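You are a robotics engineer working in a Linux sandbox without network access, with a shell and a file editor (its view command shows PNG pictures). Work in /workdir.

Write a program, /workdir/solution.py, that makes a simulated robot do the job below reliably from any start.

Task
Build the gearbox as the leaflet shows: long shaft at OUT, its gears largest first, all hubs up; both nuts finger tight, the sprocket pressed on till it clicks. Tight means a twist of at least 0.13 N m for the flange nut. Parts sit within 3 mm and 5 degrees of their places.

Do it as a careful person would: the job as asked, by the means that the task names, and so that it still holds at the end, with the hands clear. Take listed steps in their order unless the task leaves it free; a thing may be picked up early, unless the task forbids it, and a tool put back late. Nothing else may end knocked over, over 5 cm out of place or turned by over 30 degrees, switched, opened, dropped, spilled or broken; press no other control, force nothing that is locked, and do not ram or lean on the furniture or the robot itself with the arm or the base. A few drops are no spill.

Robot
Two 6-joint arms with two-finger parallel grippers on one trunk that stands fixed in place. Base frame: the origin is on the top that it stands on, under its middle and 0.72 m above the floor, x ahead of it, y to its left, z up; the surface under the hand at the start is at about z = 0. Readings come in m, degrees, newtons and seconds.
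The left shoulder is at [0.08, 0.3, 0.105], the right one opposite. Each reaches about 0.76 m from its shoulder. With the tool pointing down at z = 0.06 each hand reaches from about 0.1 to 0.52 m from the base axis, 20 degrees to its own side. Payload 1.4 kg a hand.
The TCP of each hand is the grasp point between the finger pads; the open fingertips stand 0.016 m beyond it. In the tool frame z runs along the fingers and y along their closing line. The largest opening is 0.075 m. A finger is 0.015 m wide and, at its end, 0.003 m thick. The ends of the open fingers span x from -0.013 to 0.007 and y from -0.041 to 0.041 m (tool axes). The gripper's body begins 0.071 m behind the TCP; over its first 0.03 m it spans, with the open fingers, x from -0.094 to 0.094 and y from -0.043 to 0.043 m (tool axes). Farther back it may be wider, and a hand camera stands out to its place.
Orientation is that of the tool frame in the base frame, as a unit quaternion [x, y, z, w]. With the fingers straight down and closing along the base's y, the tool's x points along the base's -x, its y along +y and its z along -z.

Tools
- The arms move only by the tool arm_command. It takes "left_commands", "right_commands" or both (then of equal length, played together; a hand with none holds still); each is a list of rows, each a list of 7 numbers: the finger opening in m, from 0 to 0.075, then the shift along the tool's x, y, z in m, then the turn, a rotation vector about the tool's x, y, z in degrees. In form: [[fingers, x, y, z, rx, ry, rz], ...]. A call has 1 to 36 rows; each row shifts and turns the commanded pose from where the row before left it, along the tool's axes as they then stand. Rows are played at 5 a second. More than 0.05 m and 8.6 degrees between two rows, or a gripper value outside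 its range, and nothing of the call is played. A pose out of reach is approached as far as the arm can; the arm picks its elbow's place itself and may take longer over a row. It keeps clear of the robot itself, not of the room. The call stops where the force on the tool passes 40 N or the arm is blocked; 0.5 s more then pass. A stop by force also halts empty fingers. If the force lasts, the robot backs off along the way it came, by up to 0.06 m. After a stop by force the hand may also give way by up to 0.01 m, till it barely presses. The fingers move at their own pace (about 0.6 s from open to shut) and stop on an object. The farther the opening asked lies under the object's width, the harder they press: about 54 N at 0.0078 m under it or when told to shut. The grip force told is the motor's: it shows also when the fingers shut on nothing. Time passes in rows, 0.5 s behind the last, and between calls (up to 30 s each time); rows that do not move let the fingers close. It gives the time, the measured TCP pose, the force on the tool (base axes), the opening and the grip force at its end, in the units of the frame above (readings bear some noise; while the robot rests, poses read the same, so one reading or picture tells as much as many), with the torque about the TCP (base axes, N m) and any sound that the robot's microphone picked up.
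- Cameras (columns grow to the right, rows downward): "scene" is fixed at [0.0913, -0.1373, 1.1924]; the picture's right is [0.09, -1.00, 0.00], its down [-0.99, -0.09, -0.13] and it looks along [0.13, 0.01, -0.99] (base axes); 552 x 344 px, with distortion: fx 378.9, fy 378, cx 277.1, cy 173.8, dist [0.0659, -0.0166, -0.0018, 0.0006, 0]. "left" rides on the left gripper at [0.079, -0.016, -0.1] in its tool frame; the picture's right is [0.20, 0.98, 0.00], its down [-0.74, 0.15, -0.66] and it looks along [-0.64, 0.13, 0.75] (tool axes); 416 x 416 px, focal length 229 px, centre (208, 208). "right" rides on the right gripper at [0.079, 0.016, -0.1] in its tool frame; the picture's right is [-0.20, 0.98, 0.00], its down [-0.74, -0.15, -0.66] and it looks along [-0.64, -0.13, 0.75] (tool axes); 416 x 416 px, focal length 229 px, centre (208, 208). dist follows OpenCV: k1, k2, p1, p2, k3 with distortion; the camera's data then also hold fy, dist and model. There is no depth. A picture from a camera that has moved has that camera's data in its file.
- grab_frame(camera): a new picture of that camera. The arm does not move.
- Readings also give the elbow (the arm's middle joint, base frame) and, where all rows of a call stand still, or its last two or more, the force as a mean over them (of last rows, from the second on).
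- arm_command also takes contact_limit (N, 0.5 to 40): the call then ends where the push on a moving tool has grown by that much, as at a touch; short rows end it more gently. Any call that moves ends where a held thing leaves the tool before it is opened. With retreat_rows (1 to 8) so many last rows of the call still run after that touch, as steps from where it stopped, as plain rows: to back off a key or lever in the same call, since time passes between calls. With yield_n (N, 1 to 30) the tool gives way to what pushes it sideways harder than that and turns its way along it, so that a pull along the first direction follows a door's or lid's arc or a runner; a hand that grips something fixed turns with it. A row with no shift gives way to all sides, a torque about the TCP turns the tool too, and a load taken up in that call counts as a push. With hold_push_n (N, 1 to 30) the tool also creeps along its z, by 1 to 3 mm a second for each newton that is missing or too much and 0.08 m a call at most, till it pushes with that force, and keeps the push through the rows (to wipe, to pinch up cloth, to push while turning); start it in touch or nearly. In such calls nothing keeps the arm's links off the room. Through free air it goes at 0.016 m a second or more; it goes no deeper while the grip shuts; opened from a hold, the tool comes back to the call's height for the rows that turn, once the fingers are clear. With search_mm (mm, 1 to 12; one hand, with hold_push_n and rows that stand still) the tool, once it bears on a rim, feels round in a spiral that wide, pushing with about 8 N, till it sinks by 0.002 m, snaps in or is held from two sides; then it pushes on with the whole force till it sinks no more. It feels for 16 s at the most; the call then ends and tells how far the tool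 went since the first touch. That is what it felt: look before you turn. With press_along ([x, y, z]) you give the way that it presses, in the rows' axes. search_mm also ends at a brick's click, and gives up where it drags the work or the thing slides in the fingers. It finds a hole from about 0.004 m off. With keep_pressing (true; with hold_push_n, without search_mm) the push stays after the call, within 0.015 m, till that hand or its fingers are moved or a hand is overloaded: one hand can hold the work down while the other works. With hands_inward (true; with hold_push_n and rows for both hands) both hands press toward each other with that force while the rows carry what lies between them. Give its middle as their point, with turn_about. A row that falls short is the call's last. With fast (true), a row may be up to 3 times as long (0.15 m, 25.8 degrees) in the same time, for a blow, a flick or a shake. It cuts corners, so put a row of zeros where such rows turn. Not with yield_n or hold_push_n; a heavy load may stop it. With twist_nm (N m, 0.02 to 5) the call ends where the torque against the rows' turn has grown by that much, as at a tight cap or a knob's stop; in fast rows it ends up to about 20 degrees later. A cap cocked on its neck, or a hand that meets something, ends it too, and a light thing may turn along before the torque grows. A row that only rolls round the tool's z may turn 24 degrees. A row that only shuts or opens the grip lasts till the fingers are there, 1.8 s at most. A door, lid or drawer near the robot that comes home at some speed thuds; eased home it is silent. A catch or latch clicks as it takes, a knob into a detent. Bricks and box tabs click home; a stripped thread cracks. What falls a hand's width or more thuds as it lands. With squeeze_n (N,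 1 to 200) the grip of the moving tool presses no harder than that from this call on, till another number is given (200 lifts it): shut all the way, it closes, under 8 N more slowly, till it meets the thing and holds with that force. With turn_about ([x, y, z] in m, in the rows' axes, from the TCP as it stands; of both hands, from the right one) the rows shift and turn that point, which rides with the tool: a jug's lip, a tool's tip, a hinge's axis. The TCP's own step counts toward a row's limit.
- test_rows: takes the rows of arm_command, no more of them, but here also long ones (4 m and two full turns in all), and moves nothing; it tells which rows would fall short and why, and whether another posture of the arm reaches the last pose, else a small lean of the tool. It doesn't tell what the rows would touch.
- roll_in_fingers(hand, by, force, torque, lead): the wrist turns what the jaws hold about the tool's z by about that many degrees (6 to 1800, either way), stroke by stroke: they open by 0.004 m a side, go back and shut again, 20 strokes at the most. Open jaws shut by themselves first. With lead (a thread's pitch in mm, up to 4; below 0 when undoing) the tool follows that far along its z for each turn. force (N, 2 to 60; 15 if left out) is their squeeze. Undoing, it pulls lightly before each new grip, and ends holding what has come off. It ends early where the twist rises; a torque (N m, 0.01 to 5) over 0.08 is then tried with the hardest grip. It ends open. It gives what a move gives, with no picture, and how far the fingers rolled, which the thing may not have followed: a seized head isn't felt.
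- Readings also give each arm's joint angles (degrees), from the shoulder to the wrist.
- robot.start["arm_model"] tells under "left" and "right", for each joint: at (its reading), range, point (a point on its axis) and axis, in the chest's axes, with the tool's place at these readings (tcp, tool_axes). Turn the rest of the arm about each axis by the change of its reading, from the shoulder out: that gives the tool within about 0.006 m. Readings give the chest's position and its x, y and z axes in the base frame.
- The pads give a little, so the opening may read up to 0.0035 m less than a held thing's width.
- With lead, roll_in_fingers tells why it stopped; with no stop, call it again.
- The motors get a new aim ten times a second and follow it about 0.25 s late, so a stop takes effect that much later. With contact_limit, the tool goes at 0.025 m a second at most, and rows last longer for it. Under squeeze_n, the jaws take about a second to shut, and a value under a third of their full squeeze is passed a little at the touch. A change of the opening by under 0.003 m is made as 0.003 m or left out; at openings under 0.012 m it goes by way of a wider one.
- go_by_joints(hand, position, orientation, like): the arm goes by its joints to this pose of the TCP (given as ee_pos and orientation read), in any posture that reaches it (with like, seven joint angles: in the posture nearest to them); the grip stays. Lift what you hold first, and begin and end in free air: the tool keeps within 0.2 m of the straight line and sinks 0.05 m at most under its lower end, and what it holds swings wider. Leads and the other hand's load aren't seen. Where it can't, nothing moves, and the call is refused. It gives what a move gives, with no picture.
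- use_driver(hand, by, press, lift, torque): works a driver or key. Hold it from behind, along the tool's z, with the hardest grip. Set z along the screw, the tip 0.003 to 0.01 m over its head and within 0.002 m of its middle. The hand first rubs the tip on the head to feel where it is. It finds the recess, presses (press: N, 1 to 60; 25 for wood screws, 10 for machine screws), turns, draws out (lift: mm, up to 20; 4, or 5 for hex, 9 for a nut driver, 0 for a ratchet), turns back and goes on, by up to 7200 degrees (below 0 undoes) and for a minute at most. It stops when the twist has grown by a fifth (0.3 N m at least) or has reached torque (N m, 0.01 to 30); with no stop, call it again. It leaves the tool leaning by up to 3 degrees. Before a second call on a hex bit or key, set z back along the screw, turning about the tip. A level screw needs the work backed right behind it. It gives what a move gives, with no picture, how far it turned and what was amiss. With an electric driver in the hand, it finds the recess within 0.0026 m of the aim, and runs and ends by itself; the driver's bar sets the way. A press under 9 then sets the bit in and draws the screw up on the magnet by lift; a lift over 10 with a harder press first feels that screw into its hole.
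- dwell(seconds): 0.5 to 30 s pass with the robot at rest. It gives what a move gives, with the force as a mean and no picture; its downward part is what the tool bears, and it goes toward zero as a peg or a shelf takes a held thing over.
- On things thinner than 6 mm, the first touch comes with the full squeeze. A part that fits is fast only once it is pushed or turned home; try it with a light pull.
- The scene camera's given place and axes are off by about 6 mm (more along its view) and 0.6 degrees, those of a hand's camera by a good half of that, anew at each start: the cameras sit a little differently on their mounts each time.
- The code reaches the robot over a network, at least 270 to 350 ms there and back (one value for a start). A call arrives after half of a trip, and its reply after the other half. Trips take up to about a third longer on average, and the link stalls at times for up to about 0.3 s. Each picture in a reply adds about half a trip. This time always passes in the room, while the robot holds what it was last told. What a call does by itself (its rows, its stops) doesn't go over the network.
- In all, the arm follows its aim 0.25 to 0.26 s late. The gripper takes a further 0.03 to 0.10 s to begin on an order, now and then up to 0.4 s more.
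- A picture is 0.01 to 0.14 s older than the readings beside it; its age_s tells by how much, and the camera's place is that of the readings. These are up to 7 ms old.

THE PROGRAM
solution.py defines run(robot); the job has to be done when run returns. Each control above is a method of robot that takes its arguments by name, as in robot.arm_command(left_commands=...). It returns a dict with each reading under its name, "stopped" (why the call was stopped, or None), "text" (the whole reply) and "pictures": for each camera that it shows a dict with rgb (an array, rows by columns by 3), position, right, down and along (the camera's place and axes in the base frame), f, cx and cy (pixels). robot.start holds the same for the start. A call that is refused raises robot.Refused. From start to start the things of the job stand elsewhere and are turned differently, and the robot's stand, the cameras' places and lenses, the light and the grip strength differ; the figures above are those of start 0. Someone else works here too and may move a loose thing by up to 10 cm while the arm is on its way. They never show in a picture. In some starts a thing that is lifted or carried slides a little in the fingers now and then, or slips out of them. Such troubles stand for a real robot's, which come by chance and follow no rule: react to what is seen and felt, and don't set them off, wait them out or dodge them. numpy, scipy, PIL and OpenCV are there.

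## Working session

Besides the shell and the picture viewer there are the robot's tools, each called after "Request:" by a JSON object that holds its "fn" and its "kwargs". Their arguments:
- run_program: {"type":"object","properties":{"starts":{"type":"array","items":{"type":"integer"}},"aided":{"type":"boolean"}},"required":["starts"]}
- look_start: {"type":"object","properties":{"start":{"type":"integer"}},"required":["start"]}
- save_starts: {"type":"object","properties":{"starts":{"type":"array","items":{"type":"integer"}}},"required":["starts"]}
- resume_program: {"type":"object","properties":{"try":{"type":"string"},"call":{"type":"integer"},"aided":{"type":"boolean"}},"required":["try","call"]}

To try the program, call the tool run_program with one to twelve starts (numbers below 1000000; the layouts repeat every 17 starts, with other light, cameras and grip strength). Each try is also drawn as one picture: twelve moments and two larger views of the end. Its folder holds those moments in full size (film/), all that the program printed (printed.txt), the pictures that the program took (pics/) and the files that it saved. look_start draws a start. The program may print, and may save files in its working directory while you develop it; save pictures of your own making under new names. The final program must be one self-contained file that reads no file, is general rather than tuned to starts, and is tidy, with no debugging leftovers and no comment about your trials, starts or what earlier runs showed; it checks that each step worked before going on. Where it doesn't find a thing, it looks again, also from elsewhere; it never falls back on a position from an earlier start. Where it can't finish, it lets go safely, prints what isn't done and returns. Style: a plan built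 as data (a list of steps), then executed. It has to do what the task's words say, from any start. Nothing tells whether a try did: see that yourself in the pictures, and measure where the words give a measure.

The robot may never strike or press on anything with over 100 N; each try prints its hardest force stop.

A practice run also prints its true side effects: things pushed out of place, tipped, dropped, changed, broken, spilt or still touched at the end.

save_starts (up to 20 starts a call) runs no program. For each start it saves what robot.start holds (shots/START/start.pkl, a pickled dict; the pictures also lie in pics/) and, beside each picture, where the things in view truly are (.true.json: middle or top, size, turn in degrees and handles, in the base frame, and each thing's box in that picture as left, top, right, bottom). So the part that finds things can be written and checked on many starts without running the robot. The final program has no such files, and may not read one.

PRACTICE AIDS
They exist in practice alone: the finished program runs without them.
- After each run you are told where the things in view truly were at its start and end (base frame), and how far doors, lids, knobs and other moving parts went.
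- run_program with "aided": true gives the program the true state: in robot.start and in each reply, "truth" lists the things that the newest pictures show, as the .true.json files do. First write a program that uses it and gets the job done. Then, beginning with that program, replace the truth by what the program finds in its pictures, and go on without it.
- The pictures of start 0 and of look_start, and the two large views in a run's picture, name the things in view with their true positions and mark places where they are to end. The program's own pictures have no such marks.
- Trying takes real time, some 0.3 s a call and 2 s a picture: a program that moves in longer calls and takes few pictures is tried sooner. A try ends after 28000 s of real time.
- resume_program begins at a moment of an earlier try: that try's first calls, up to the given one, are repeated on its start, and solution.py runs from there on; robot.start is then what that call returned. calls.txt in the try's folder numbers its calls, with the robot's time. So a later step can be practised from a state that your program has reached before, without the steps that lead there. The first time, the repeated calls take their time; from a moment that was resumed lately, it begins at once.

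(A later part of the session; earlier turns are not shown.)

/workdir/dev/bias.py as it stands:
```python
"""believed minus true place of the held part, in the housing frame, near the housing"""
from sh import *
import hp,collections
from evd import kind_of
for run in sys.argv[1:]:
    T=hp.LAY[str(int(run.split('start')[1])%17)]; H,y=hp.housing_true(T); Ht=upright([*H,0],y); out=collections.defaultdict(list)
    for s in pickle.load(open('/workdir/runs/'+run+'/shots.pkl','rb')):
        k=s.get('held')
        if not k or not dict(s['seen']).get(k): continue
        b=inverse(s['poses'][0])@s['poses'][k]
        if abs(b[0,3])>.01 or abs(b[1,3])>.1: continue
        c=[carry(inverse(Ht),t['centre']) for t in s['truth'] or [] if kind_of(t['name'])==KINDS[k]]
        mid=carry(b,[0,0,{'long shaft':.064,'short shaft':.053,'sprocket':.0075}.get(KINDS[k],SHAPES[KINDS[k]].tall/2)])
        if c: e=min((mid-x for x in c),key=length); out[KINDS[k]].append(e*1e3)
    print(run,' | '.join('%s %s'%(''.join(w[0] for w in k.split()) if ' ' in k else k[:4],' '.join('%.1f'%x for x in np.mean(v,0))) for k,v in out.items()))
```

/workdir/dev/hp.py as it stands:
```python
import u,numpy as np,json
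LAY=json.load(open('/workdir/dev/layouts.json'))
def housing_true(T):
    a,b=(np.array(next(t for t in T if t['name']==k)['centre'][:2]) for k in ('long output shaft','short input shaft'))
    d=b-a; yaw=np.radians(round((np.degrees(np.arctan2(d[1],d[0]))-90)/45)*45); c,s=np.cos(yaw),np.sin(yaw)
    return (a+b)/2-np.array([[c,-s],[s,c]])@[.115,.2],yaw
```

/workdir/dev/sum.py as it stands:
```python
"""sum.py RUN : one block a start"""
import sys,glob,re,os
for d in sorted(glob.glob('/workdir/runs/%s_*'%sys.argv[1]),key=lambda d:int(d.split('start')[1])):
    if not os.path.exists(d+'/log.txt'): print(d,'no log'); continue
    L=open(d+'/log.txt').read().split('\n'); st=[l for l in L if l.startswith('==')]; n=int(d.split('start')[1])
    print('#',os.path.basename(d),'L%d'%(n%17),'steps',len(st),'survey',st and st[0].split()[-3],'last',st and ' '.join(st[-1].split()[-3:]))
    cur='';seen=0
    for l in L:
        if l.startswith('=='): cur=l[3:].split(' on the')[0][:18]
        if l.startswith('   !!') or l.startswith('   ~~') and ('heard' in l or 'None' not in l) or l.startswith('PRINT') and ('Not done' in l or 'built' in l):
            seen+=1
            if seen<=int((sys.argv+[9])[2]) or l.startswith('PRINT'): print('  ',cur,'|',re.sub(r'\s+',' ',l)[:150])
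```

Request:
{"fn": "run_program", "kwargs": {"starts": [63,64,65,66,67,54,60,52,55,57], "aided": true}}

```text
start 63: the program ran to its end; ended at 1457 s after 648 calls; force stops 0; side effects: none; picture: runs/033_start63/film.png
truly, at the start (base frame, m): ball bearing middle [0.455, 0.189, 0.006], turned -96.0 degrees; short input shaft middle [0.46, 0.338, 0.059], turned -90.0 degrees; ball bearing middle [0.372, 0.433, 0.006], turned 46.0 degrees; long output shaft middle [0.46, 0.282, 0.07], turned -90.0 degrees; small red-hubbed gear middle [0.192, 0.33, 0.01], turned 171.0 degrees; large red-hubbed gear middle [0.184, -0.213, 0.01], turned 51.0 degrees; large yellow-hubbed gear middle [0.099, 0.042, 0.01], turned 78.0 degrees; small blue-hubbed gear middle [0.329, -0.213, 0.01], turned -20.0 degrees; large green-hubbed gear middle [0.344, 0.333, 0.01], turned 100.0 degrees; small green-hubbed gear middle [0.395, -0.108, 0.01], turned -66.0 degrees; bearing bridge middle [0.116, 0.15, 0.006], turned 14.0 degrees; flange nut middle [0.252, 0.159, 0.006], turned -13.0 degrees; flange nut middle [0.247, 0.001, 0.006], turned -20.0 degrees; drive sprocket middle [0.461, -0.224, 0.008], turned -90.0 degrees; leaflet middle [0.635, 0.13, 0.133], turned -93.0 degrees
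truly, at the end (base frame, m): ball bearing middle [0.345, 0.135, 0.022], turned -90.0 degrees; short input shaft middle [0.345, 0.135, 0.067], turned -164.0 degrees; long output shaft middle [0.345, 0.085, 0.078], turned -120.0 degrees; small red-hubbed gear middle [0.345, 0.135, 0.041], turned 103.0 degrees; large red-hubbed gear middle [0.345, 0.085, 0.041], turned 134.0 degrees; small yellow-hubbed gear middle [0.345, 0.136, 0.06], turned 173.0 degrees; large yellow-hubbed gear middle [0.345, 0.085, 0.06], turned -154.0 degrees; large blue-hubbed gear middle [0.345, 0.136, 0.079], turned 122.0 degrees; small blue-hubbed gear middle [0.345, 0.085, 0.079], turned 45.0 degrees; large green-hubbed gear middle [0.345, 0.136, 0.098], turned 70.0 degrees; small green-hubbed gear middle [0.345, 0.085, 0.098], turned -65.0 degrees; bearing bridge middle [0.345, 0.11, 0.115], turned -90.0 degrees; flange nut middle [0.345, 0.198, 0.127], turned -34.0 degrees; flange nut middle [0.345, 0.022, 0.127], turned -27.0 degrees; drive sprocket middle [0.345, 0.085, 0.131], turned -22.0 degrees; clogged filter element middle [0.315, -0.855, 0.038], turned -90.0 degrees
The gearbox is built.

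start 64: the program ran to its end; ended at 1484 s after 677 calls; force stops 0; side effects: none; picture: runs/033_start64/film.png
truly, at the start (base frame, m): ball bearing middle [0.34, 0.162, 0.006], turned -58.0 degrees; short input shaft middle [0.298, 0.069, 0.059], turned -45.0 degrees; ball bearing middle [0.111, 0.141, 0.006], turned -146.0 degrees; long output shaft middle [0.338, 0.03, 0.07], turned -45.0 degrees; small red-hubbed gear middle [0.178, -0.178, 0.01], turned 73.0 degrees; large red-hubbed gear middle [0.477, -0.555, 0.01], turned 172.0 degrees; small yellow-hubbed gear middle [0.142, 0.032, 0.01], turned 110.0 degrees; large yellow-hubbed gear middle [0.417, -0.458, 0.01], turned 87.0 degrees; large blue-hubbed gear middle [0.109, -0.076, 0.01], turned -76.0 degrees; small blue-hubbed gear middle [0.645, -0.394, 0.01], turned -56.0 degrees; large green-hubbed gear middle [0.274, -0.022, 0.01], turned -39.0 degrees; small green-hubbed gear middle [0.556, -0.35, 0.01], turned -29.0 degrees; bearing bridge middle [0.323, -0.283, 0.006], turned 137.0 degrees; flange nut middle [0.62, -0.187, 0.006], turned 151.0 degrees; drive sprocket middle [0.536, -0.208, 0.008], turned -71.0 degrees; leaflet middle [0.599, 0.028, 0.133], turned -46.0 degrees
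truly, at the end (base frame, m): ball bearing middle [0.361, -0.156, 0.022], turned -158.0 degrees; long output shaft middle [0.396, -0.191, 0.078], turned -68.0 degrees; large red-hubbed gear middle [0.396, -0.191, 0.041], turned -125.0 degrees; small yellow-hubbed gear middle [0.361, -0.155, 0.06], turned 121.0 degrees; large yellow-hubbed gear middle [0.396, -0.191, 0.06], turned 166.0 degrees; large blue-hubbed gear middle [0.36, -0.156, 0.079], turned -77.0 degrees; small blue-hubbed gear middle [0.396, -0.191, 0.079], turned -44.0 degrees; large green-hubbed gear middle [0.36, -0.156, 0.098], turned -76.0 degrees; bearing bridge middle [0.378, -0.173, 0.115], turned 135.0 degrees; flange nut middle [0.316, -0.111, 0.127], turned 116.0 degrees; flange nut middle [0.441, -0.235, 0.127], turned 146.0 degrees; drive sprocket middle [0.396, -0.191, 0.131], turned -23.0 degrees
small blue gear on the OUT side: the small blue gear is not where it was
small blue gear on the OUT side: the small blue gear is not where it was
The gearbox is built.

start 65: the program ran to its end; ended at 1345 s after 592 calls; force stops 0; side effects: none; picture: runs/033_start65/film.png
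truly, at the start (base frame, m): ball bearing middle [0.498, 0.456, 0.006], turned 122.0 degrees; ball bearing middle [0.647, 0.392, 0.006], turned -17.0 degrees; long output shaft middle [0.525, 0.157, 0.07], turned -135.0 degrees; small red-hubbed gear middle [0.361, 0.279, 0.01], turned 77.0 degrees; large red-hubbed gear middle [-0.087, 0.081, 0.01], turned -71.0 degrees; small yellow-hubbed gear middle [0.532, 0.37, 0.01], turned 152.0 degrees; large yellow-hubbed gear middle [0.1, 0.126, 0.01], turned -53.0 degrees; large blue-hubbed gear middle [0.421, 0.362, 0.01], turned 38.0 degrees; small blue-hubbed gear middle [0.163, -0.141, 0.01], turned 148.0 degrees; large green-hubbed gear middle [0.458, 0.249, 0.01], turned 97.0 degrees; small green-hubbed gear middle [0.162, 0.002, 0.01], turned -56.0 degrees; bearing bridge middle [0.229, 0.352, 0.006], turned -16.0 degrees; flange nut middle [0.117, 0.044, 0.006], turned -80.0 degrees; flange nut middle [0.208, 0.143, 0.006], turned -159.0 degrees; drive sprocket middle [0.327, -0.053, 0.008], turned -83.0 degrees; leaflet middle [0.517, -0.102, 0.133], turned -136.0 degrees
truly, at the end (base frame, m): short input shaft middle [0.34, 0.134, 0.067], turned -109.0 degrees; ball bearing middle [0.34, 0.134, 0.022], turned -45.0 degrees; long output shaft middle [0.304, 0.099, 0.078], turned -143.0 degrees; small red-hubbed gear middle [0.34, 0.134, 0.041], turned 70.0 degrees; large red-hubbed gear middle [0.304, 0.099, 0.041], turned -5.0 degrees; large yellow-hubbed gear middle [0.304, 0.099, 0.06], turned -54.0 degrees; large blue-hubbed gear middle [0.34, 0.134, 0.079], turned 8.0 degrees; small blue-hubbed gear middle [0.304, 0.099, 0.079], turned 155.0 degrees; large green-hubbed gear middle [0.34, 0.134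, 0.098], turned 83.0 degrees; small green-hubbed gear middle [0.304, 0.099, 0.098], turned 26.0 degrees; bearing bridge middle [0.322, 0.116, 0.115], turned 45.0 degrees; flange nut middle [0.26, 0.054, 0.127], turned -96.0 degrees; flange nut middle [0.384, 0.179, 0.127], turned -122.0 degrees; drive sprocket middle [0.304, 0.099, 0.131], turned -94.0 degrees; leaflet middle [0.517, -0.102, 0.133], turned -136.0 degrees
large red gear on the OUT side: no free way for the left arm
The gearbox is built.

start 66: the program ran to its end; ended at 1584 s after 684 calls; force stops 0; side effects: none; picture: runs/033_start66/film.png
truly, at the start (base frame, m): ball bearing middle [0.488, 0.204, 0.006], turned -127.0 degrees; short input shaft middle [0.46, 0.338, 0.059], turned -90.0 degrees; ball bearing middle [0.344, 0.561, 0.006], turned 28.0 degrees; long output shaft middle [0.46, 0.282, 0.07], turned -90.0 degrees; small red-hubbed gear middle [0.269, 0.253, 0.01], turned -87.0 degrees; large red-hubbed gear middle [0.157, -0.23, 0.01], turned 169.0 degrees; small yellow-hubbed gear middle [0.452, 0.482, 0.01], turned 114.0 degrees; large yellow-hubbed gear middle [0.186, -0.096, 0.01], turned 122.0 degrees; large blue-hubbed gear middle [0.198, 0.452, 0.01], turned 113.0 degrees; small blue-hubbed gear middle [0.311, -0.053, 0.01], turned 136.0 degrees; large green-hubbed gear middle [0.351, 0.35, 0.01], turned -123.0 degrees; small green-hubbed gear middle [0.492, -0.001, 0.01], turned 51.0 degrees; bearing bridge middle [0.156, 0.115, 0.006], turned 50.0 degrees; flange nut middle [0.415, -0.233, 0.006], turned 79.0 degrees; flange nut middle [0.46, 0.084, 0.006], turned 66.0 degrees; drive sprocket middle [0.392, -0.304, 0.008], turned -14.0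 degrees
truly, at the end (base frame, m): ball bearing middle [0.345, 0.135, 0.022], turned -43.0 degrees; short input shaft middle [0.345, 0.135, 0.067], turned -166.0 degrees; long output shaft middle [0.345, 0.085, 0.078], turned -120.0 degrees; small red-hubbed gear middle [0.345, 0.135, 0.041], turned -78.0 degrees; large red-hubbed gear middle [0.345, 0.085, 0.041], turned -33.0 degrees; large yellow-hubbed gear middle [0.345, 0.085, 0.06], turned -163.0 degrees; large blue-hubbed gear middle [0.345, 0.135, 0.079], turned 107.0 degrees; small blue-hubbed gear middle [0.345, 0.085, 0.079], turned 172.0 degrees; large green-hubbed gear middle [0.345, 0.135, 0.098], turned -171.0 degrees; small green-hubbed gear middle [0.345, 0.085, 0.098], turned 72.0 degrees; bearing bridge middle [0.345, 0.111, 0.115], turned 90.0 degrees; flange nut middle [0.345, 0.022, 0.127], turned -155.0 degrees; flange nut middle [0.345, 0.198, 0.127], turned 117.0 degrees; drive sprocket middle [0.345, 0.085, 0.131], turned 67.0 degrees; clogged filter element middle [0.315, -0.855, 0.038], turned -90.0 degrees
large red gear on the OUT side: the fingers did not close on the large red gear as they should
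The gearbox is built.

start 67: the program ran to its end; ended at 1554 s after 700 calls; force stops 0; side effects: none; picture: runs/033_start67/film.png
truly, at the start (base frame, m): ball bearing middle [0.411, 0.228, 0.006], turned -13.0 degrees; short input shaft middle [0.51, -0.012, 0.059], turned -90.0 degrees; ball bearing middle [0.578, 0.009, 0.006], turned 139.0 degrees; long output shaft middle [0.51, -0.068, 0.07], turned -90.0 degrees; small red-hubbed gear middle [0.421, 0.033, 0.01], turned -73.0 degrees; large red-hubbed gear middle [0.235, -0.623, 0.01], turned 137.0 degrees; small yellow-hubbed gear middle [0.341, 0.09, 0.01], turned -66.0 degrees; large yellow-hubbed gear middle [0.253, -0.421, 0.01], turned -121.0 degrees; large blue-hubbed gear middle [0.227, 0.034, 0.01], turned -59.0 degrees; small blue-hubbed gear middle [0.472, -0.602, 0.01], turned 58.0 degrees; large green-hubbed gear middle [0.425, -0.054, 0.01], turned 32.0 degrees; small green-hubbed gear middle [0.352, -0.429, 0.01], turned -15.0 degrees; bearing bridge middle [0.19, -0.162, 0.006], turned 165.0 degrees; flange nut middle [0.45, -0.402, 0.006], turned 35.0 degrees; flange nut middle [0.301, -0.506, 0.006], turned -103.0 degrees; drive sprocket middle [0.527, -0.247, 0.008], turned 63.0 degrees
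truly, at the end (base frame, m): ball bearing middle [0.395, -0.215, 0.022], turned 177.0 degrees; long output shaft middle [0.395, -0.265, 0.078], turned -99.0 degrees; large red-hubbed gear middle [0.396, -0.265, 0.041], turned -159.0 degrees; large yellow-hubbed gear middle [0.395, -0.265, 0.06], turned -86.0 degrees; large blue-hubbed gear middle [0.395, -0.215, 0.079], turned -74.0 degrees; small blue-hubbed gear middle [0.395, -0.265, 0.079], turned 120.0 degrees; large green-hubbed gear middle [0.395, -0.215, 0.098], turned 14.0 degrees; bearing bridge middle [0.395, -0.24, 0.115], turned 90.0 degrees; flange nut middle [0.395, -0.328, 0.127], turned 12.0 degrees; flange nut middle [0.395, -0.152, 0.127], turned -33.0 degrees; drive sprocket middle [0.395, -0.265, 0.131], turned 112.0 degrees; label feeder middle [0.346, 0.69, 0.038], turned -90.0 degrees
small green gear on the OUT side: the small green gear is not where it was
small green gear on the OUT side: the right arm was stopped: stopped in row 6 (right hand): the held thing left the tool; the commanded pose is now th
The gearbox is built.

start 54: the program ran to its end; ended at 1450 s after 672 calls; force stops 1, the hardest at 40 N; side effects: none; picture: runs/033_start54/film.png
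truly, at the start (base frame, m): short input shaft middle [0.46, 0.338, 0.059], turned -90.0 degrees; ball bearing middle [0.466, 0.414, 0.006], turned 169.0 degrees; long output shaft middle [0.46, 0.282, 0.07], turned -90.0 degrees; small red-hubbed gear middle [0.203, 0.158, 0.01], turned -15.0 degrees; large red-hubbed gear middle [0.025, -0.108, 0.01], turned -39.0 degrees; small yellow-hubbed gear middle [0.357, 0.436, 0.01], turned -135.0 degrees; large yellow-hubbed gear middle [0.203, -0.054, 0.01], turned 179.0 degrees; large blue-hubbed gear middle [0.241, 0.377, 0.01], turned -30.0 degrees; small blue-hubbed gear middle [0.323, -0.161, 0.01], turned 129.0 degrees; large green-hubbed gear middle [0.371, 0.28, 0.01], turned -44.0 degrees; small green-hubbed gear middle [0.349, -0.058, 0.01], turned -20.0 degrees; bearing bridge middle [0.128, 0.102, 0.006], turned 95.0 degrees; flange nut middle [0.18, -0.206, 0.006], turned -113.0 degrees; flange nut middle [0.246, 0.106, 0.006], turned -172.0 degrees; leaflet middle [0.624, 0.159, 0.133], turned -87.0 degrees
truly, at the end (base frame, m): short input shaft middle [0.345, 0.135, 0.067], turned -168.0 degrees; ball bearing middle [0.345, 0.135, 0.022], turned 100.0 degrees; long output shaft middle [0.345, 0.085, 0.078], turned -124.0 degrees; small red-hubbed gear middle [0.345, 0.135, 0.041], turned 71.0 degrees; large red-hubbed gear middle [0.345, 0.085, 0.041], turned 147.0 degrees; small yellow-hubbed gear middle [0.345, 0.135, 0.06], turned -128.0 degrees; large yellow-hubbed gear middle [0.345, 0.085, 0.06], turned -145.0 degrees; large blue-hubbed gear middle [0.345, 0.135, 0.079], turned -29.0 degrees; small blue-hubbed gear middle [0.345, 0.085, 0.079], turned 142.0 degrees; large green-hubbed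 gear middle [0.345, 0.135, 0.098], turned -77.0 degrees; small green-hubbed gear middle [0.345, 0.085, 0.098], turned 6.0 degrees; bearing bridge middle [0.345, 0.11, 0.115], turned 90.0 degrees; flange nut middle [0.345, 0.022, 0.127], turned -87.0 degrees; flange nut middle [0.345, 0.198, 0.127], turned -180.0 degrees; drive sprocket middle [0.345, 0.085, 0.131], turned -34.0 degrees; clogged filter element middle [0.315, -0.855, 0.038], turned -90.0 degrees
small red gear on the IN side: the left arm was stopped: stopped in row 5 (left hand): the held thing left the tool; the commanded pose is now the mea
nut on the IN side: the nut is not in the fingers as it was taken
The gearbox is built.

start 60: the program ran to its end; ended at 1552 s after 685 calls; force stops 0; side effects: none; picture: runs/033_start60/film.png
truly, at the start (base frame, m): ball bearing middle [0.823, 0.235, 0.006], turned -177.0 degrees; short input shaft middle [0.635, 0.197, 0.059], turned -135.0 degrees; ball bearing middle [0.69, 0.345, 0.006], turned -44.0 degrees; long output shaft middle [0.595, 0.157, 0.07], turned -135.0 degrees; small red-hubbed gear middle [0.375, 0.416, 0.01], turned 178.0 degrees; large red-hubbed gear middle [0.105, 0.148, 0.01], turned 61.0 degrees; small yellow-hubbed gear middle [0.464, 0.335, 0.01], turned -87.0 degrees; large yellow-hubbed gear middle [0.211, 0.175, 0.01], turned -48.0 degrees; large blue-hubbed gear middle [0.467, 0.485, 0.01], turned 86.0 degrees; small blue-hubbed gear middle [0.265, -0.14, 0.01], turned 86.0 degrees; large green-hubbed gear middle [0.517, 0.248, 0.01], turned 164.0 degrees; small green-hubbed gear middle [0.317, -0.049, 0.01], turned 35.0 degrees; bearing bridge middle [0.278, 0.296, 0.006], turned -82.0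 degrees; flange nut middle [0.16, -0.018, 0.006], turned -134.0 degrees; flange nut middle [0.237, -0.071, 0.006], turned -26.0 degrees; drive sprocket middle [0.194, -0.229, 0.008], turned 167.0 degrees
truly, at the end (base frame, m): ball bearing middle [0.41, 0.134, 0.022], turned 180.0 degrees; short input shaft middle [0.411, 0.134, 0.067], turned -111.0 degrees; long output shaft middle [0.375, 0.099, 0.078], turned 180.0 degrees; small red-hubbed gear middle [0.411, 0.134, 0.041], turned 142.0 degrees; large red-hubbed gear middle [0.375, 0.099, 0.041], turned -180.0 degrees; large yellow-hubbed gear middle [0.375, 0.099, 0.06], turned -9.0 degrees; large blue-hubbed gear middle [0.411, 0.134, 0.079], turned 57.0 degrees; small blue-hubbed gear middle [0.375, 0.099, 0.079], turned 177.0 degrees; large green-hubbed gear middle [0.41, 0.134, 0.098], turned 134.0 degrees; small green-hubbed gear middle [0.375, 0.099, 0.098], turned 91.0 degrees; bearing bridge middle [0.393, 0.116, 0.115], turned 45.0 degrees; flange nut middle [0.33, 0.054, 0.127], turned -85.0 degrees; flange nut middle [0.455, 0.179, 0.127], turned 1.0 degrees; drive sprocket middle [0.375, 0.099, 0.131], turned -76.0 degrees; leaflet middle [0.503, -0.148, 0.133], turned -132.0 degrees
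nut on the IN side: the nut is not where it was
The gearbox is built.

start 52: the program ran to its end; ended at 1481 s after 671 calls; force stops 0; side effects: none; picture: runs/033_start52/film.png
truly, at the start (base frame, m): ball bearing middle [0.493, 0.189, 0.006], turned -162.0 degrees; short input shaft middle [0.51, -0.012, 0.059], turned -90.0 degrees; ball bearing middle [0.519, -0.181, 0.006], turned 48.0 degrees; long output shaft middle [0.51, -0.068, 0.07], turned -90.0 degrees; small red-hubbed gear middle [0.175, -0.01, 0.01], turned 73.0 degrees; large red-hubbed gear middle [0.341, -0.628, 0.01], turned -23.0 degrees; small yellow-hubbed gear middle [0.393, 0.052, 0.01], turned -96.0 degrees; large yellow-hubbed gear middle [0.257, -0.534, 0.01], turned 89.0 degrees; large blue-hubbed gear middle [0.309, 0.111, 0.01], turned 17.0 degrees; small blue-hubbed gear middle [0.357, -0.54, 0.01], turned 82.0 degrees; large green-hubbed gear middle [0.311, -0.088, 0.01], turned -148.0 degrees; small green-hubbed gear middle [0.424, -0.461, 0.01], turned -119.0 degrees; bearing bridge middle [0.279, -0.306, 0.006], turned 102.0 degrees; flange nut middle [0.482, -0.261, 0.006], turned 174.0 degrees; flange nut middle [0.407, -0.38, 0.006], turned -158.0 degrees; drive sprocket middle [0.492, -0.382, 0.008], turned -9.0 degrees
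truly, at the end (base frame, m): ball bearing middle [0.395, -0.215, 0.022], turned 57.0 degrees; short input shaft middle [0.395, -0.215, 0.067], turned -71.0 degrees; long output shaft middle [0.396, -0.265, 0.078], turned -94.0 degrees; small red-hubbed gear middle [0.395, -0.215, 0.041], turned 49.0 degrees; large red-hubbed gear middle [0.396, -0.265, 0.041], turned 22.0 degrees; small yellow-hubbed gear middle [0.395, -0.215, 0.06], turned -144.0 degrees; large yellow-hubbed gear middle [0.396, -0.265, 0.06], turned 148.0 degrees; large blue-hubbed gear middle [0.395, -0.215, 0.079], turned -49.0 degrees; small blue-hubbed gear middle [0.396, -0.265, 0.079], turned 150.0 degrees; large green-hubbed gear middle [0.395, -0.215, 0.098], turned -178.0 degrees; bearing bridge middle [0.395, -0.24, 0.115], turned -90.0 degrees; flange nut middle [0.395, -0.328, 0.127], turned 72.0 degrees; flange nut middle [0.395, -0.152, 0.127], turned -140.0 degrees; drive sprocket middle [0.396, -0.265, 0.131], turned -12.0 degrees; points carton middle [0.155, 0.7, 0.01], turned -82.0 degrees; label feeder middle [0.346, 0.69, 0.038], turned -90.0 degrees
large green gear on the IN side: the right arm was stopped: stopped in row 4 (right hand): the held thing left the tool; the commanded pose is now the
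The gearbox is built.

start 55: the program ran to its end; ended at 1426 s after 658 calls; force stops 0; side effects: none; picture: runs/033_start55/film.png
truly, at the start (base frame, m): ball bearing middle [0.505, 0.505, 0.006], turned 150.0 degrees; short input shaft middle [0.51, 0.388, 0.059], turned -90.0 degrees; ball bearing middle [0.138, 0.432, 0.006], turned 80.0 degrees; long output shaft middle [0.51, 0.332, 0.07], turned -90.0 degrees; small red-hubbed gear middle [0.196, 0.237, 0.01], turned 171.0 degrees; large red-hubbed gear middle [0.234, -0.263, 0.01], turned 132.0 degrees; small yellow-hubbed gear middle [0.406, 0.48, 0.01], turned 117.0 degrees; large yellow-hubbed gear middle [0.117, 0.028, 0.01], turned -80.0 degrees; large blue-hubbed gear middle [0.292, 0.507, 0.01], turned -24.0 degrees; small blue-hubbed gear middle [0.321, -0.139, 0.01], turned 85.0 degrees; large green-hubbed gear middle [0.348, 0.362, 0.01], turned 94.0 degrees; small green-hubbed gear middle [0.415, 0.005, 0.01], turned 106.0 degrees; bearing bridge middle [0.191, 0.15, 0.006], turned -165.0 degrees; flange nut middle [0.516, 0.011, 0.006], turned -96.0 degrees; flange nut middle [0.428, -0.051, 0.006], turned -21.0 degrees; drive sprocket middle [0.476, -0.216, 0.008], turned 133.0 degrees
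truly, at the end (base frame, m): ball bearing middle [0.395, 0.185, 0.022], turned -158.0 degrees; short input shaft middle [0.395, 0.185, 0.067], turned -37.0 degrees; long output shaft middle [0.395, 0.135, 0.078], turned -102.0 degrees; small red-hubbed gear middle [0.395, 0.185, 0.041], turned 153.0 degrees; large red-hubbed gear middle [0.395, 0.135, 0.041], turned -145.0 degrees; small yellow-hubbed gear middle [0.395, 0.185, 0.06], turned 84.0 degrees; large yellow-hubbed gear middle [0.395, 0.135, 0.06], turned -5.0 degrees; large blue-hubbed gear middle [0.395, 0.185, 0.079], turned -76.0 degrees; small blue-hubbed gear middle [0.395, 0.135, 0.079], turned 101.0 degrees; large green-hubbed gear middle [0.395, 0.185, 0.098], turned 66.0 degrees; small green-hubbed gear middle [0.395, 0.135, 0.098], turned 129.0 degrees; bearing bridge middle [0.395, 0.16, 0.115], turned 90.0 degrees; flange nut middle [0.395, 0.072, 0.127], turned -138.0 degrees; flange nut middle [0.395, 0.248, 0.127], turned 10.0 degrees; drive sprocket middle [0.395, 0.135, 0.131], turned -148.0 degrees; clogged filter element middle [0.365, -0.805, 0.038], turned -90.0 degrees
bearing on the OUT side: the bearing is not where it was
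The gearbox is built.

start 57: the program ran to its end; ended at 1762 s after 738 calls; force stops 0; side effects: none; picture: runs/033_start57/film.png
truly, at the start (base frame, m): ball bearing middle [0.676, 0.404, 0.006], turned 92.0 degrees; short input shaft middle [0.51, 0.388, 0.059], turned -90.0 degrees; ball bearing middle [0.599, 0.61, 0.006], turned 85.0 degrees; long output shaft middle [0.51, 0.332, 0.07], turned -90.0 degrees; small red-hubbed gear middle [0.145, 0.248, 0.01], turned 4.0 degrees; large red-hubbed gear middle [0.226, -0.164, 0.01], turned -102.0 degrees; small yellow-hubbed gear middle [0.457, 0.438, 0.01], turned -91.0 degrees; large yellow-hubbed gear middle [0.157, -0.032, 0.01], turned 171.0 degrees; large blue-hubbed gear middle [0.284, 0.479, 0.01], turned 68.0 degrees; small blue-hubbed gear middle [0.337, -0.249, 0.01], turned 58.0 degrees; large green-hubbed gear middle [0.386, 0.331, 0.01], turned 52.0 degrees; small green-hubbed gear middle [0.368, -0.045, 0.01], turned -6.0 degrees; bearing bridge middle [0.239, 0.115, 0.006], turned -39.0 degrees; flange nut middle [0.505, 0.175, 0.006], turned 148.0 degrees; flange nut middle [0.338, -0.116, 0.006], turned 119.0 degrees; drive sprocket middle [0.493, 0.065, 0.008], turned 176.0 degrees
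truly, at the end (base frame, m): ball bearing middle [0.395, 0.185, 0.022], turned 40.0 degrees; short input shaft middle [0.395, 0.185, 0.067], turned 130.0 degrees; long output shaft middle [0.395, 0.135, 0.078], turned -105.0 degrees; small red-hubbed gear middle [0.395, 0.185, 0.041], turned -13.0 degrees; large red-hubbed gear middle [0.395, 0.135, 0.041], turned -42.0 degrees; small yellow-hubbed gear middle [0.396, 0.185, 0.06], turned -113.0 degrees; large yellow-hubbed gear middle [0.395, 0.135, 0.06], turned -114.0 degrees; large blue-hubbed gear middle [0.396, 0.185, 0.079], turned 31.0 degrees; small blue-hubbed gear middle [0.395, 0.135, 0.079], turned 125.0 degrees; large green-hubbed gear middle [0.395, 0.185, 0.098], turned 26.0 degrees; small green-hubbed gear middle [0.396, 0.135, 0.098], turned 7.0 degrees; bearing bridge middle [0.395, 0.16, 0.115], turned -90.0 degrees; flange nut middle [0.395, 0.248, 0.127], turned 70.0 degrees; flange nut middle [0.395, 0.072, 0.127], turned -118.0 degrees; drive sprocket middle [0.395, 0.135, 0.131], turned 134.0 degrees; clogged filter element middle [0.365, -0.805, 0.038], turned -90.0 degrees
nut on the OUT side: the nut is not on its stud
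The gearbox is built.
```

```bash
cd /workdir; python dev/sum.py 033 8 | cut -c1-190; grep -n "40 N\|its limit" runs/033_start54/log.txt | cut -c1-250; grep -n -B14 -A22 "not on its stud" runs/033_start57/log.txt | cut -c1-170 | head -60
```

```text
# 033_start52 L1 steps 16 survey 217.1 last 1424.0 call 642
   large green gear |  ~~ 354 {'stopped in row 4 (right hand)': 'the held thing left the tool; the commanded pose is now the measured one'} stopped in row 4 (right hand): t
   sprocket |  ~~ 661 {'heard': 'snap'} None [ 400.5 -248.5 143.7] [ 0. 0.1 22.1] [-0. 0.2]
   sprocket | PRINT The gearbox is built.
# 033_start54 L3 steps 16 survey 158.9 last 1338.9 call 619
   small red gear |  ~~ 156 {'stopped in row 5 (left hand)': 'the held thing left the tool; the commanded pose is now the measured one'} stopped in row 5 (left hand): the
   sprocket |  ~~ 662 {'heard': 'snap'} None [335.1 72.3 143.6] [ 1. 1.4 20.6] [-0.3 0. ]
   sprocket | PRINT The gearbox is built.
# 033_start55 L4 steps 16 survey 175.5 last 1316.0 call 604
   sprocket |  ~~ 647 {'heard': 'snap'} None [409.3 140.7 145.2] [ 0.9 -1.1 19.7] [-0.1 -0.2]
   sprocket | PRINT The gearbox is built.
# 033_start57 L6 steps 16 survey 173.2 last 1689.8 call 707
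   sprocket |  ~~ 727 {'heard': 'snap'} None [393.1 125.8 144.3] [-1.3 -0.7 21.5] [-0.2 -0.1]
   sprocket | PRINT The gearbox is built.
# 033_start60 L9 steps 16 survey 126.6 last 1434.5 call 623
   sprocket |  ~~ 675 {'heard': 'snap'} None [367. 110.9 142.2] [-0.7 1.4 16.7] [ 0.1 -0.2]
   sprocket | PRINT The gearbox is built.
# 033_start63 L12 steps 16 survey 200.3 last 1340.0 call 591
   sprocket |  ~~ 638 {'heard': 'snap'} None [344.9 84.8 139.3] [ 0.4 0.2 24.2] [1. 0.3]
   sprocket | PRINT The gearbox is built.
# 033_start64 L13 steps 16 survey 101.1 last 1405.2 call 633
   sprocket |  ~~ 667 {'heard': 'snap'} None [ 385.3 -190.5 137. ] [ 0.3 0.7 26.3] [0.1 0.9]
   sprocket | PRINT The gearbox is built.
# 033_start65 L14 steps 16 survey 100.5 last 1276.9 call 553
   sprocket |  ~~ 582 {'heard': 'snap'} None [292.1 95.6 144.4] [-0.1 0. 21.5] [0.5 0.4]
   sprocket | PRINT The gearbox is built.
# 033_start66 L15 steps 16 survey 214.2 last 1466.1 call 628
   large red gear |  !! 229 close_on the fingers did not close on the large red gear as they should
   sprocket |  ~~ 674 {'heard': 'snap'} None [331. 80.4 139.2] [ 1.1 -1.5 28. ] [0.9 0.6]
   sprocket | PRINT The gearbox is built.
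# 033_start67 L16 steps 16 survey 236.1 last 1485.5 call 664
   small green gear |  ~~ 425 {'stopped in row 6 (right hand)': 'the held thing left the tool; the commanded pose is now the measured one'} stopped in row 6 (right hand): t
   sprocket |  ~~ 690 {'heard': 'snap'} None [ 400.9 -271.9 142.4] [ 0.3 0.2 24.4] [0. 0.6]
   sprocket | PRINT The gearbox is built.
113:   ~~ 226 {'stopped in row 1 (left hand)': 'the force on the tool passed its limit at 40 N (the readings are from after the stop); the'} stopped in row 1 (left hand): the force on the tool passed its limit a [332.9  69.2  67.3] [-0.3  0.3  0. ] N
257-  527 look l128 [True] nut [  -0.2    0.1   -0.8  -57.1 -280.7   -0.1] at [ 333.6 -128.    -0.4] true [ 338. -116.] z[ 0. 12.] tilt 0 yaw 119.0
258-  533 close_on left nut w 14.0 tilt 15 yaw -32 at [ 333.  -129.     2.6]
259-  535 look l129 [True] nut [  0.2  -0.   -4.6   0.1 -88.9 153.2] at [393.7  62.8 152.9] true [390.  73.] z[157. 168.] tilt 0 yaw 118.0
260-  539 look l130 [True] nut [  0.2   0.5  -3.8   0.9 -87.6 140.3] at [394.6  64.1 140.1] true [391.  75.] z[144. 155.] tilt 0 yaw 118.0
261-  542 look l131 [True] nut [ -0.1  -0.1  -3.8   0.4 -87.3 142.5] at [394.   64.4 142.2] true [390.  75.] z[146. 158.] tilt 0 yaw 118.0
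262-  546 look l132 [True] nut [ -0.1  -0.1  -3.7   0.3 -87.4 143.8] at [394.   64.3 143.5] true [390.  75.] z[148. 159.] tilt 0 yaw 118.0
263-  547 push aim 127.7 got [ -0.3  -0.2  -3.6   0.5 -88.3 131.8] F [ 2.6 -0.9  3.8]
264-  548 push aim 126.7 got [  0.   -1.  -63.3   1.1 -91.2 131.8] F [-2.3  0.8  0.6]
265-  549 look l133 [True] nut [  0.5  -1.  -63.3   1.3 -91.8 130.8] at [394.9  60.  130.5] true [395.  75.] z[136. 148.] tilt 1 yaw 58.0
266-   ~~ 552 {'stopped in row 2 (left hand)': 'the torque grew by the amount asked; the commanded pose is now the measured one'} stopped in row 2 (left hand): the torque
267-  553 stroke False turned 3 stop True h 129.8 T [-0.06, -0.04, -0.02]
268-  554 look l134 [False] nut [ -0.    0.  113.4  -0.  -88.  129.7] at [393.6  63.8 129.5] true [395. 103.] z[121. 132.] tilt 180 yaw -46.0
269-  561 stroke False turned 117 stop False h 129.7 T [0.0, -0.03, 0.02]
270-  562 look l135 [False] nut [ -0.   -0.   -4.1  -0.  -88.  129.2] at [393.6  63.9 129. ] true [395. 103.] z[121. 132.] tilt 180 yaw -46.0
271:PRINT nut on the OUT side: the nut is not on its stud
272-  569 look l136 [] 
273-  571 look l137 [] 
274-  573 look l138 [] 
275-  573 inspect nut at [393.6  63.9 129. ] -> True fallen True lean 171 [395.   94.5 126.1] true [395. 103.] z[121. 132.] tilt 180 yaw -46.0
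276-  576 look r139 [True] nut [ -2.7 177.2  -4.   -0.3 -56.6 131.8] at [394.1  95.  131.5] true [395. 103.] z[121. 132.] tilt 180 yaw -46.0
277-  579 look r140 [True] nut [ -2.7 177.6  -3.7  -0.2 -56.7 131.8] at [394.1  94.8 131.5] true [395. 103.] z[121. 132.] tilt 180 yaw -46.0
278-  582 pick_fallen right nut w 18.4 lean 172 alpha -125 at [385.9  94.3 124.4] true [384. 101.] z[121. 134.] tilt 177 yaw -64.0
279-  585 look r141 [True] nut [ -23.8  -81.4  -26.5 -122.9 -157.3   33.2] at [269.6  -3.8  32.9] true [268.   5.] z[20. 48.] tilt 89 yaw -126.0
280-  589 put_down [260.   0.   0.] yaw -30 pitch -84 tilt 41
281-  592 look r142 [] 
282-  594 look r143 [] 
283-  594 adopt sprocket True [494.8  56.6]
284-  596 look r144 [] 
285-  596 inspect nut at [259.6  -0.1   0. ] -> True fallen True lean 88 [264.    5.1  10.7] true [265.  11.] z[-5. 24.] tilt 97 yaw 87.0
286-  599 look l145 [True] nut [-114.7   16.1  123.3 -115.4 -154.9    8.7] at [277.   -1.5   8.4] true [265.  11.] z[-5. 24.] tilt 97 yaw 87.0
287-  602 look l146 [True] nut [-115.6   15.8  122.9 -116.  -154.1    8.6] at [276.5  -0.7   8.3] true [265.  11.] z[-5. 24.] tilt 97 yaw 87.0
288-  608 pick_fallen left nut w 18.6 lean 87 alpha -42 at [270.6   0.4   8.7] true [265.  12.] z[-5. 24.] tilt 97 yaw 88.0
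289-  612 look l147 [True] nut [   0.5   -1.9 -147.4 -114.4 -131.    15.3] at [278.4  22.3  15. ] true [280.  31.] z[17. 34.] tilt 11 yaw -125.0
290-  616 put_down [280.  20.   0.] yaw -150 pitch 0 tilt 43
291-  620 look l148 [True] nut [  -0.    -0.  -128.2 -117.4 -130.1    0.2] at [275.5  23.2  -0.1] true [278.  32.] z[ 0. 12.] tilt 0 yaw -129.0
292-  623 look l149 [True] nut [  -0.    -0.  -129.2 -117.3 -130.4    0.1] at [275.5  23.   -0.2] true [278.  32.] z[ 0. 12.] tilt 0 yaw -129.0
293-  632 close_on left nut w 15.9 tilt 15 yaw -40 at [275.8  23.3   2.8]
```

```bash
cd /workdir/dev; timeout 500 python bias.py 033_start{52,54,55,57,60,63,64,65,66,67} | cut -c1-400; cd ..; grep -h "close_on" runs/033_*/log.txt | awk '{print}' | grep -v "  *-\?0\.[0-9]\]\|  0\. \]\|shaft" | cut -c1-140; sed -n 100,118p runs/033_start54/log.txt | cut -c1-180;  grep -n -B8 -A3 "did not close" runs/033_start66/log.txt | cut -c1-180
```

```text
033_start52 bear -0.0 0.0 1.1 | ss -1.8 -0.8 2.4 | ls 0.2 -0.5 2.1 | srg 0.0 -0.2 0.6 | lrg 0.8 0.3 0.3 | syg 0.5 0.0 1.0 | lyg 0.7 -0.2 1.5 | lbg -0.8 -0.1 2.1 | sbg -0.4 -0.2 0.9 | lgg 0.8 -0.2 0.4 | sgg 0.7 0.1 0.3 | brid 0.0 0.0 1.6 | nut 0.2 -0.6 1.0 | spro 0.4 -0.5 1.7
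033_start54 bear 0.7 0.1 0.5 | ss -1.5 1.0 3.0 | ls -1.5 0.8 2.2 | srg 0.3 1.1 -0.5 | lrg 4.0 1.4 -0.5 | syg -0.0 0.7 1.4 | lyg 0.7 0.2 1.5 | lbg 0.4 0.5 0.8 | sbg 0.6 0.6 1.1 | lgg 0.8 -0.0 1.0 | sgg 0.6 0.0 0.3 | brid 0.6 -0.1 2.1 | nut 2.1 -2.2 1.2 | spro 1.4 -0.5 0.6
033_start55 bear 0.7 -0.1 0.5 | ss -2.3 -0.2 3.2 | ls -0.2 0.1 2.8 | srg 0.8 0.5 -0.2 | lrg 2.6 0.8 0.3 | syg -0.2 0.4 1.6 | lyg 1.1 0.2 0.5 | lbg 0.1 0.1 1.6 | sbg 1.0 -0.5 0.4 | lgg 0.6 -0.5 0.8 | sgg 0.3 -0.0 0.7 | brid 0.5 -0.9 0.8 | nut 2.3 -1.3 1.1 | spro 0.9 -0.2 1.1
033_start57 bear 1.3 -0.3 0.6 | ss -0.2 0.3 1.1 | ls -1.2 -0.0 2.6 | srg -1.0 -0.1 1.7 | lrg 1.6 -0.1 0.1 | syg 0.8 0.5 0.1 | lyg 1.8 0.6 -0.2 | lbg 0.0 -0.2 1.7 | sbg -0.1 0.1 0.5 | lgg 1.0 -0.4 0.3 | sgg -0.1 0.4 0.1 | brid 0.3 0.7 2.2 | nut 2.6 -1.9 -1.6 | spro 1.3 -0.0 0.5
033_start60 bear 0.1 0.3 1.1 | ss -0.4 0.2 0.6 | ls -0.3 0.2 1.2 | srg -0.3 -0.1 1.1 | lrg 0.3 0.1 0.9 | syg -0.5 -0.1 1.3 | lyg 0.0 -0.1 1.4 | lbg 0.0 0.7 0.1 | sbg 0.2 0.5 0.4 | lgg 0.5 0.2 0.3 | sgg 0.2 -0.3 -0.3 | brid 1.0 -1.1 1.2 | nut -0.5 -0.2 1.5 | spro 0.3 -0.2 1.0
033_start63 bear 0.0 -0.0 0.9 | ss -0.4 0.3 1.6 | ls -0.4 -0.7 1.7 | srg -1.4 0.5 1.7 | lrg 0.8 -0.0 0.8 | syg -0.0 0.0 0.6 | lyg 1.3 -0.0 0.7 | lbg 0.3 -0.2 1.1 | sbg -0.4 0.1 1.1 | lgg 0.7 0.0 0.3 | sgg 0.1 0.5 0.7 | brid 0.5 0.4 1.8 | nut 0.5 -0.4 1.1 | spro 0.4 0.0 2.0
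033_start64 bear 0.3 0.3 0.6 | ss -1.1 1.0 3.2 | ls -0.5 0.4 0.9 | srg 0.2 -0.1 -0.1 | lrg 0.5 0.1 0.8 | syg 0.5 0.2 -0.7 | lyg 0.6 0.0 1.3 | lbg 0.8 0.3 0.3 | sbg -0.3 0.1 0.9 | lgg 0.5 -0.4 0.5 | sgg 0.0 -0.8 -0.3 | brid -0.7 -0.2 1.5 | nut 0.6 -1.1 0.5 | spro 0.0 -0.0 1.3
033_start65 bear 0.2 0.5 0.8 | ss -0.2 1.7 1.6 | ls 0.1 0.4 1.1 | srg -0.9 0.2 0.8 | lrg 2.8 0.2 0.4 | syg -0.0 0.7 0.5 | lyg -0.9 0.3 1.6 | lbg 0.2 0.4 1.0 | sbg 0.6 0.6 0.3 | lgg 0.2 -0.1 0.6 | sgg -0.8 -0.5 3.0 | brid 0.2 -0.6 1.3 | nut 0.1 0.4 1.2 | spro 0.3 0.1 1.3
033_start66 bear 0.6 0.0 0.9 | ss -1.8 0.8 4.0 | ls -2.8 1.5 4.4 | srg 0.4 0.4 -0.1 | lrg 2.2 0.4 0.2 | syg -0.9 0.1 1.6 | lyg -0.1 -0.0 1.7 | lbg -0.1 0.6 1.8 | sbg -0.6 1.0 3.5 | lgg 0.5 -0.5 1.3 | sgg -0.8 0.4 1.9 | brid 1.2 1.4 2.5 | nut 1.2 -1.1 0.5 | spro 1.0 -0.5 0.4
033_start67 bear 0.4 0.1 0.7 | ss -0.4 -0.5 1.0 | ls -0.6 -0.3 1.7 | srg -0.6 -0.6 1.0 | lrg 1.0 0.0 0.6 | syg -0.1 0.6 -0.2 | lyg 0.3 0.1 1.3 | lbg 0.8 0.5 0.6 | sbg -0.5 -0.0 1.6 | lgg 0.6 0.5 0.8 | sgg -0.2 -0.4 0.8 | brid -0.2 0.7 1.7 | nut 0.3 -0.1 1.7 | spro 0.9 -0.0 0.6
  353 close_on right large green gear w 24.8 tilt 10 yaw 45 at [312.5 -74.2   1. ]
  567 close_on right nut w 13.9 tilt 15 yaw -34 at [ 380.9 -461.8   -0. ]
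  261 close_on left small yellow gear w 24.5 tilt 5 yaw 35 at [336.2 122.5  53.5]
  393 close_on left bridge w 37.5 tilt 0 yaw -87 at [117.9  97.9   1.5]
  539 close_on left nut w 13.9 tilt 20 yaw -75 at [ 157.2 -217.3    3.1]
  172 close_on left small red gear w 24.8 tilt 10 yaw 15 at [209.4 240.4  -0. ]
  61 close_on left bearing w 33.4 tilt 40 yaw 30 at [604.1 606.6  -0. ]
  93 close_on left bearing w 33.4 tilt 40 yaw 15 at [678.7 398.2  -0. ]
  207 close_on left small red gear w 24.8 tilt 25 yaw -0 at [299.3 300.   -0. ]
  533 close_on left nut w 14.0 tilt 15 yaw -32 at [ 333.  -129.     2.6]
  632 close_on left nut w 15.9 tilt 15 yaw -40 at [275.8  23.3   2.8]
  235 close_on left large red gear w 25.5 tilt 30 yaw -28 at [369.9 111.5  39.6]
  302 close_on left large blue gear w 25.2 tilt 10 yaw 30 at [451.9 502.8  -0. ]
  393 close_on left small green gear w 24.8 tilt 10 yaw -60 at [315.  -39.7  -0. ]
  170 close_on left small red gear w 24.6 tilt 10 yaw 60 at [191.7 329.4  -0. ]
  341 close_on left large green gear w 24.9 tilt 5 yaw -0 at [346.  332.3  -0. ]
  233 close_on right large red gear w 24.9 tilt 31 yaw 38 at [ 388.7 -192.4   37.9]
  349 close_on right small blue gear w 24.4 tilt 25 yaw -15 at [ 578.2 -476.4   -0. ]
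  453 close_on right nut w 14.1 tilt 15 yaw -22 at [ 239. -290.    0.]
  73 close_on left bearing w 33.1 tilt 35 yaw 15 at [641.4 383.9  -0. ]
  274 close_on right small blue gear w 25.1 tilt 0 yaw 60 at [ 146.  -143.5   -0. ]
   !! 229 close_on the fingers did not close on the large red gear as they should
  271 close_on left large yellow gear w 24.7 tilt 10 yaw -75 at [ 172.8 -100.2    1.2]
  347 close_on left large green gear w 24.7 tilt 5 yaw 15 at [338.1 346.7   1. ]
  424 close_on left nut w 13.8 tilt 15 yaw -87 at [448.9  78.1   2.4]
  328 close_on right large yellow gear w 25.1 tilt 10 yaw 6 at [ 402.1 -271.2   53.6]
  343 close_on right large blue gear w 25.3 tilt 10 yaw 60 at [243.4  34.4   1.1]
  190 lies_home True
== large red gear on the OUT side 411.9 call 190
  194 look l52 [True] large red gear [  -0.     0.2    2.2 -320.9 -220.     0.4] at [   6.3 -109.7    0.1] true [  25. -108.] z[ 0. 19.] tilt 0 yaw -39.0
  197 look l53 [True] large red gear [  -0.1    0.2    2.2 -321.8 -220.1    0.4] at [   5.5 -109.8    0.2] true [  25. -108.] z[ 0. 19.] tilt 0 yaw -39.0
  203 close_on left large red gear w 24.8 tilt 35 yaw -180 at [   5.5 -109.3    0.2]
  207 look l54 [True, True] large red gear [  -0.4    0.7 -172.8    0.4  -21.6  171.1] at [334.9  76.5 170.8] true [342.  87.] z[171. 192.] tilt 1 yaw 147.0
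  211 look l55 [True, True] large red gear [  -0.     0.5 -172.4    2.6  -22.8  147. ] at [337.   75.2 146.7] true [344.  86.] z[146. 168.] tilt 1 yaw 147.0
  215 look l56 [True, True] large red gear [   0.4    0.  -172.5    1.4  -23.3  147.8] at [335.9  74.8 147.4] true [342.  85.] z[148. 168.] tilt 1 yaw 147.0
  219 look l57 [True, True] large red gear [   0.2   -0.2 -172.5    0.6  -24.6  148.1] at [335.1  73.5 147.8] true [341.  84.] z[148. 168.] tilt 1 yaw 147.0
  220 push aim 134.8 got [   1.6   -1.2 -172.1    4.4  -27.5  141.3] F [ 0.6 -1.4  0.9]
  221 push aim 133.8 got [   2.4   -1.  -172.2    5.7  -27.1  141.4] F [ 0.4 -0.5  1. ]
  222 push aim 133.8 got [  -0.     0.2 -172.3    2.3  -26.1  131.3] F [ 1.  -1.4 -1.2]
  224 push aim 30.3 got [   0.7    0.  -172.1    3.7  -25.9   36.4] F [0.1 0.5 0.6]
   ~~ 226 {'stopped in row 1 (left hand)': 'the force on the tool passed its limit at 40 N (the readings are from after the stop); the'} stopped in row 1 (left hand): the force on 
  228 look l58 [True] large red gear [  -0.9   -0.3 -172.2    0.6  -25.    30. ] at [335.1  73.   29.7] true [345.  84.] z[31. 50.] tilt 0 yaw 147.0
  228 lies_home True
== small yellow gear on the IN side 498.5 call 228
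  230 look l59 [True] small yellow gear [ -0.1  -0.1   2.2  13.1 328.5   0.3] at [360.9 425.9  -0.1] true [357. 436.] z[ 0. 19.] tilt 0 yaw -135.0
  233 look l60 [True] small yellow gear [ -0.1  -0.1   2.2  12.5 328.1   0.3] at [360.3 425.6  -0.1] true [357. 436.] z[ 0. 19.] tilt 0 yaw -135.0
113-  214 push aim 134.7 got [ -0.4   0.1 157.9   1.9 -24.4 137.9] F [-0.4 -1.1 -1.7]
114-  216 push aim 30.2 got [ -0.8   0.6 157.7   1.2 -26.   42.9] F [-0.9  0.9  5. ]
115-  217 push aim 30.2 got [ -0.1   1.1 161.8   0.9 -26.3  43.3] F [-0.6  0.2  6.3]
116-  218 push aim 30.2 got [ -0.7   0.2 153.2   1.9 -25.4  42.9] F [-1.7 -1.   6.6]
117-  219 push aim 30.2 got [ -0.2   1.2 159.7   1.4 -25.9  43.1] F [-1.3 -0.1  6. ]
118-  220 push aim 30.2 got [ -0.7   0.1 155.5   2.2 -25.1  43. ] F [-1.9 -0.4  6.2]
119-  224 look l63 [True] large red gear [  2.5  -3.3 155.4   0.6 -25.4  38.6] at [332.8  80.5  38.2] true [345.  84.] z[35. 61.] tilt 4 yaw -36.0
120-  224 lies_home False
121:   !! 229 close_on the fingers did not close on the large red gear as they should
122:PRINT large red gear on the OUT side: the fingers did not close on the large red gear as they should
123-  235 look l64 [True] large red gear [ -0.3   0.2 155.5   0.5 -24.8  31.9] at [332.8  81.1  31.5] true [345.  85.] z[31. 50.] tilt 0 yaw -34.0
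124-  235 lies_home True
125-== small yellow gear on the IN side 582.3 call 235
```

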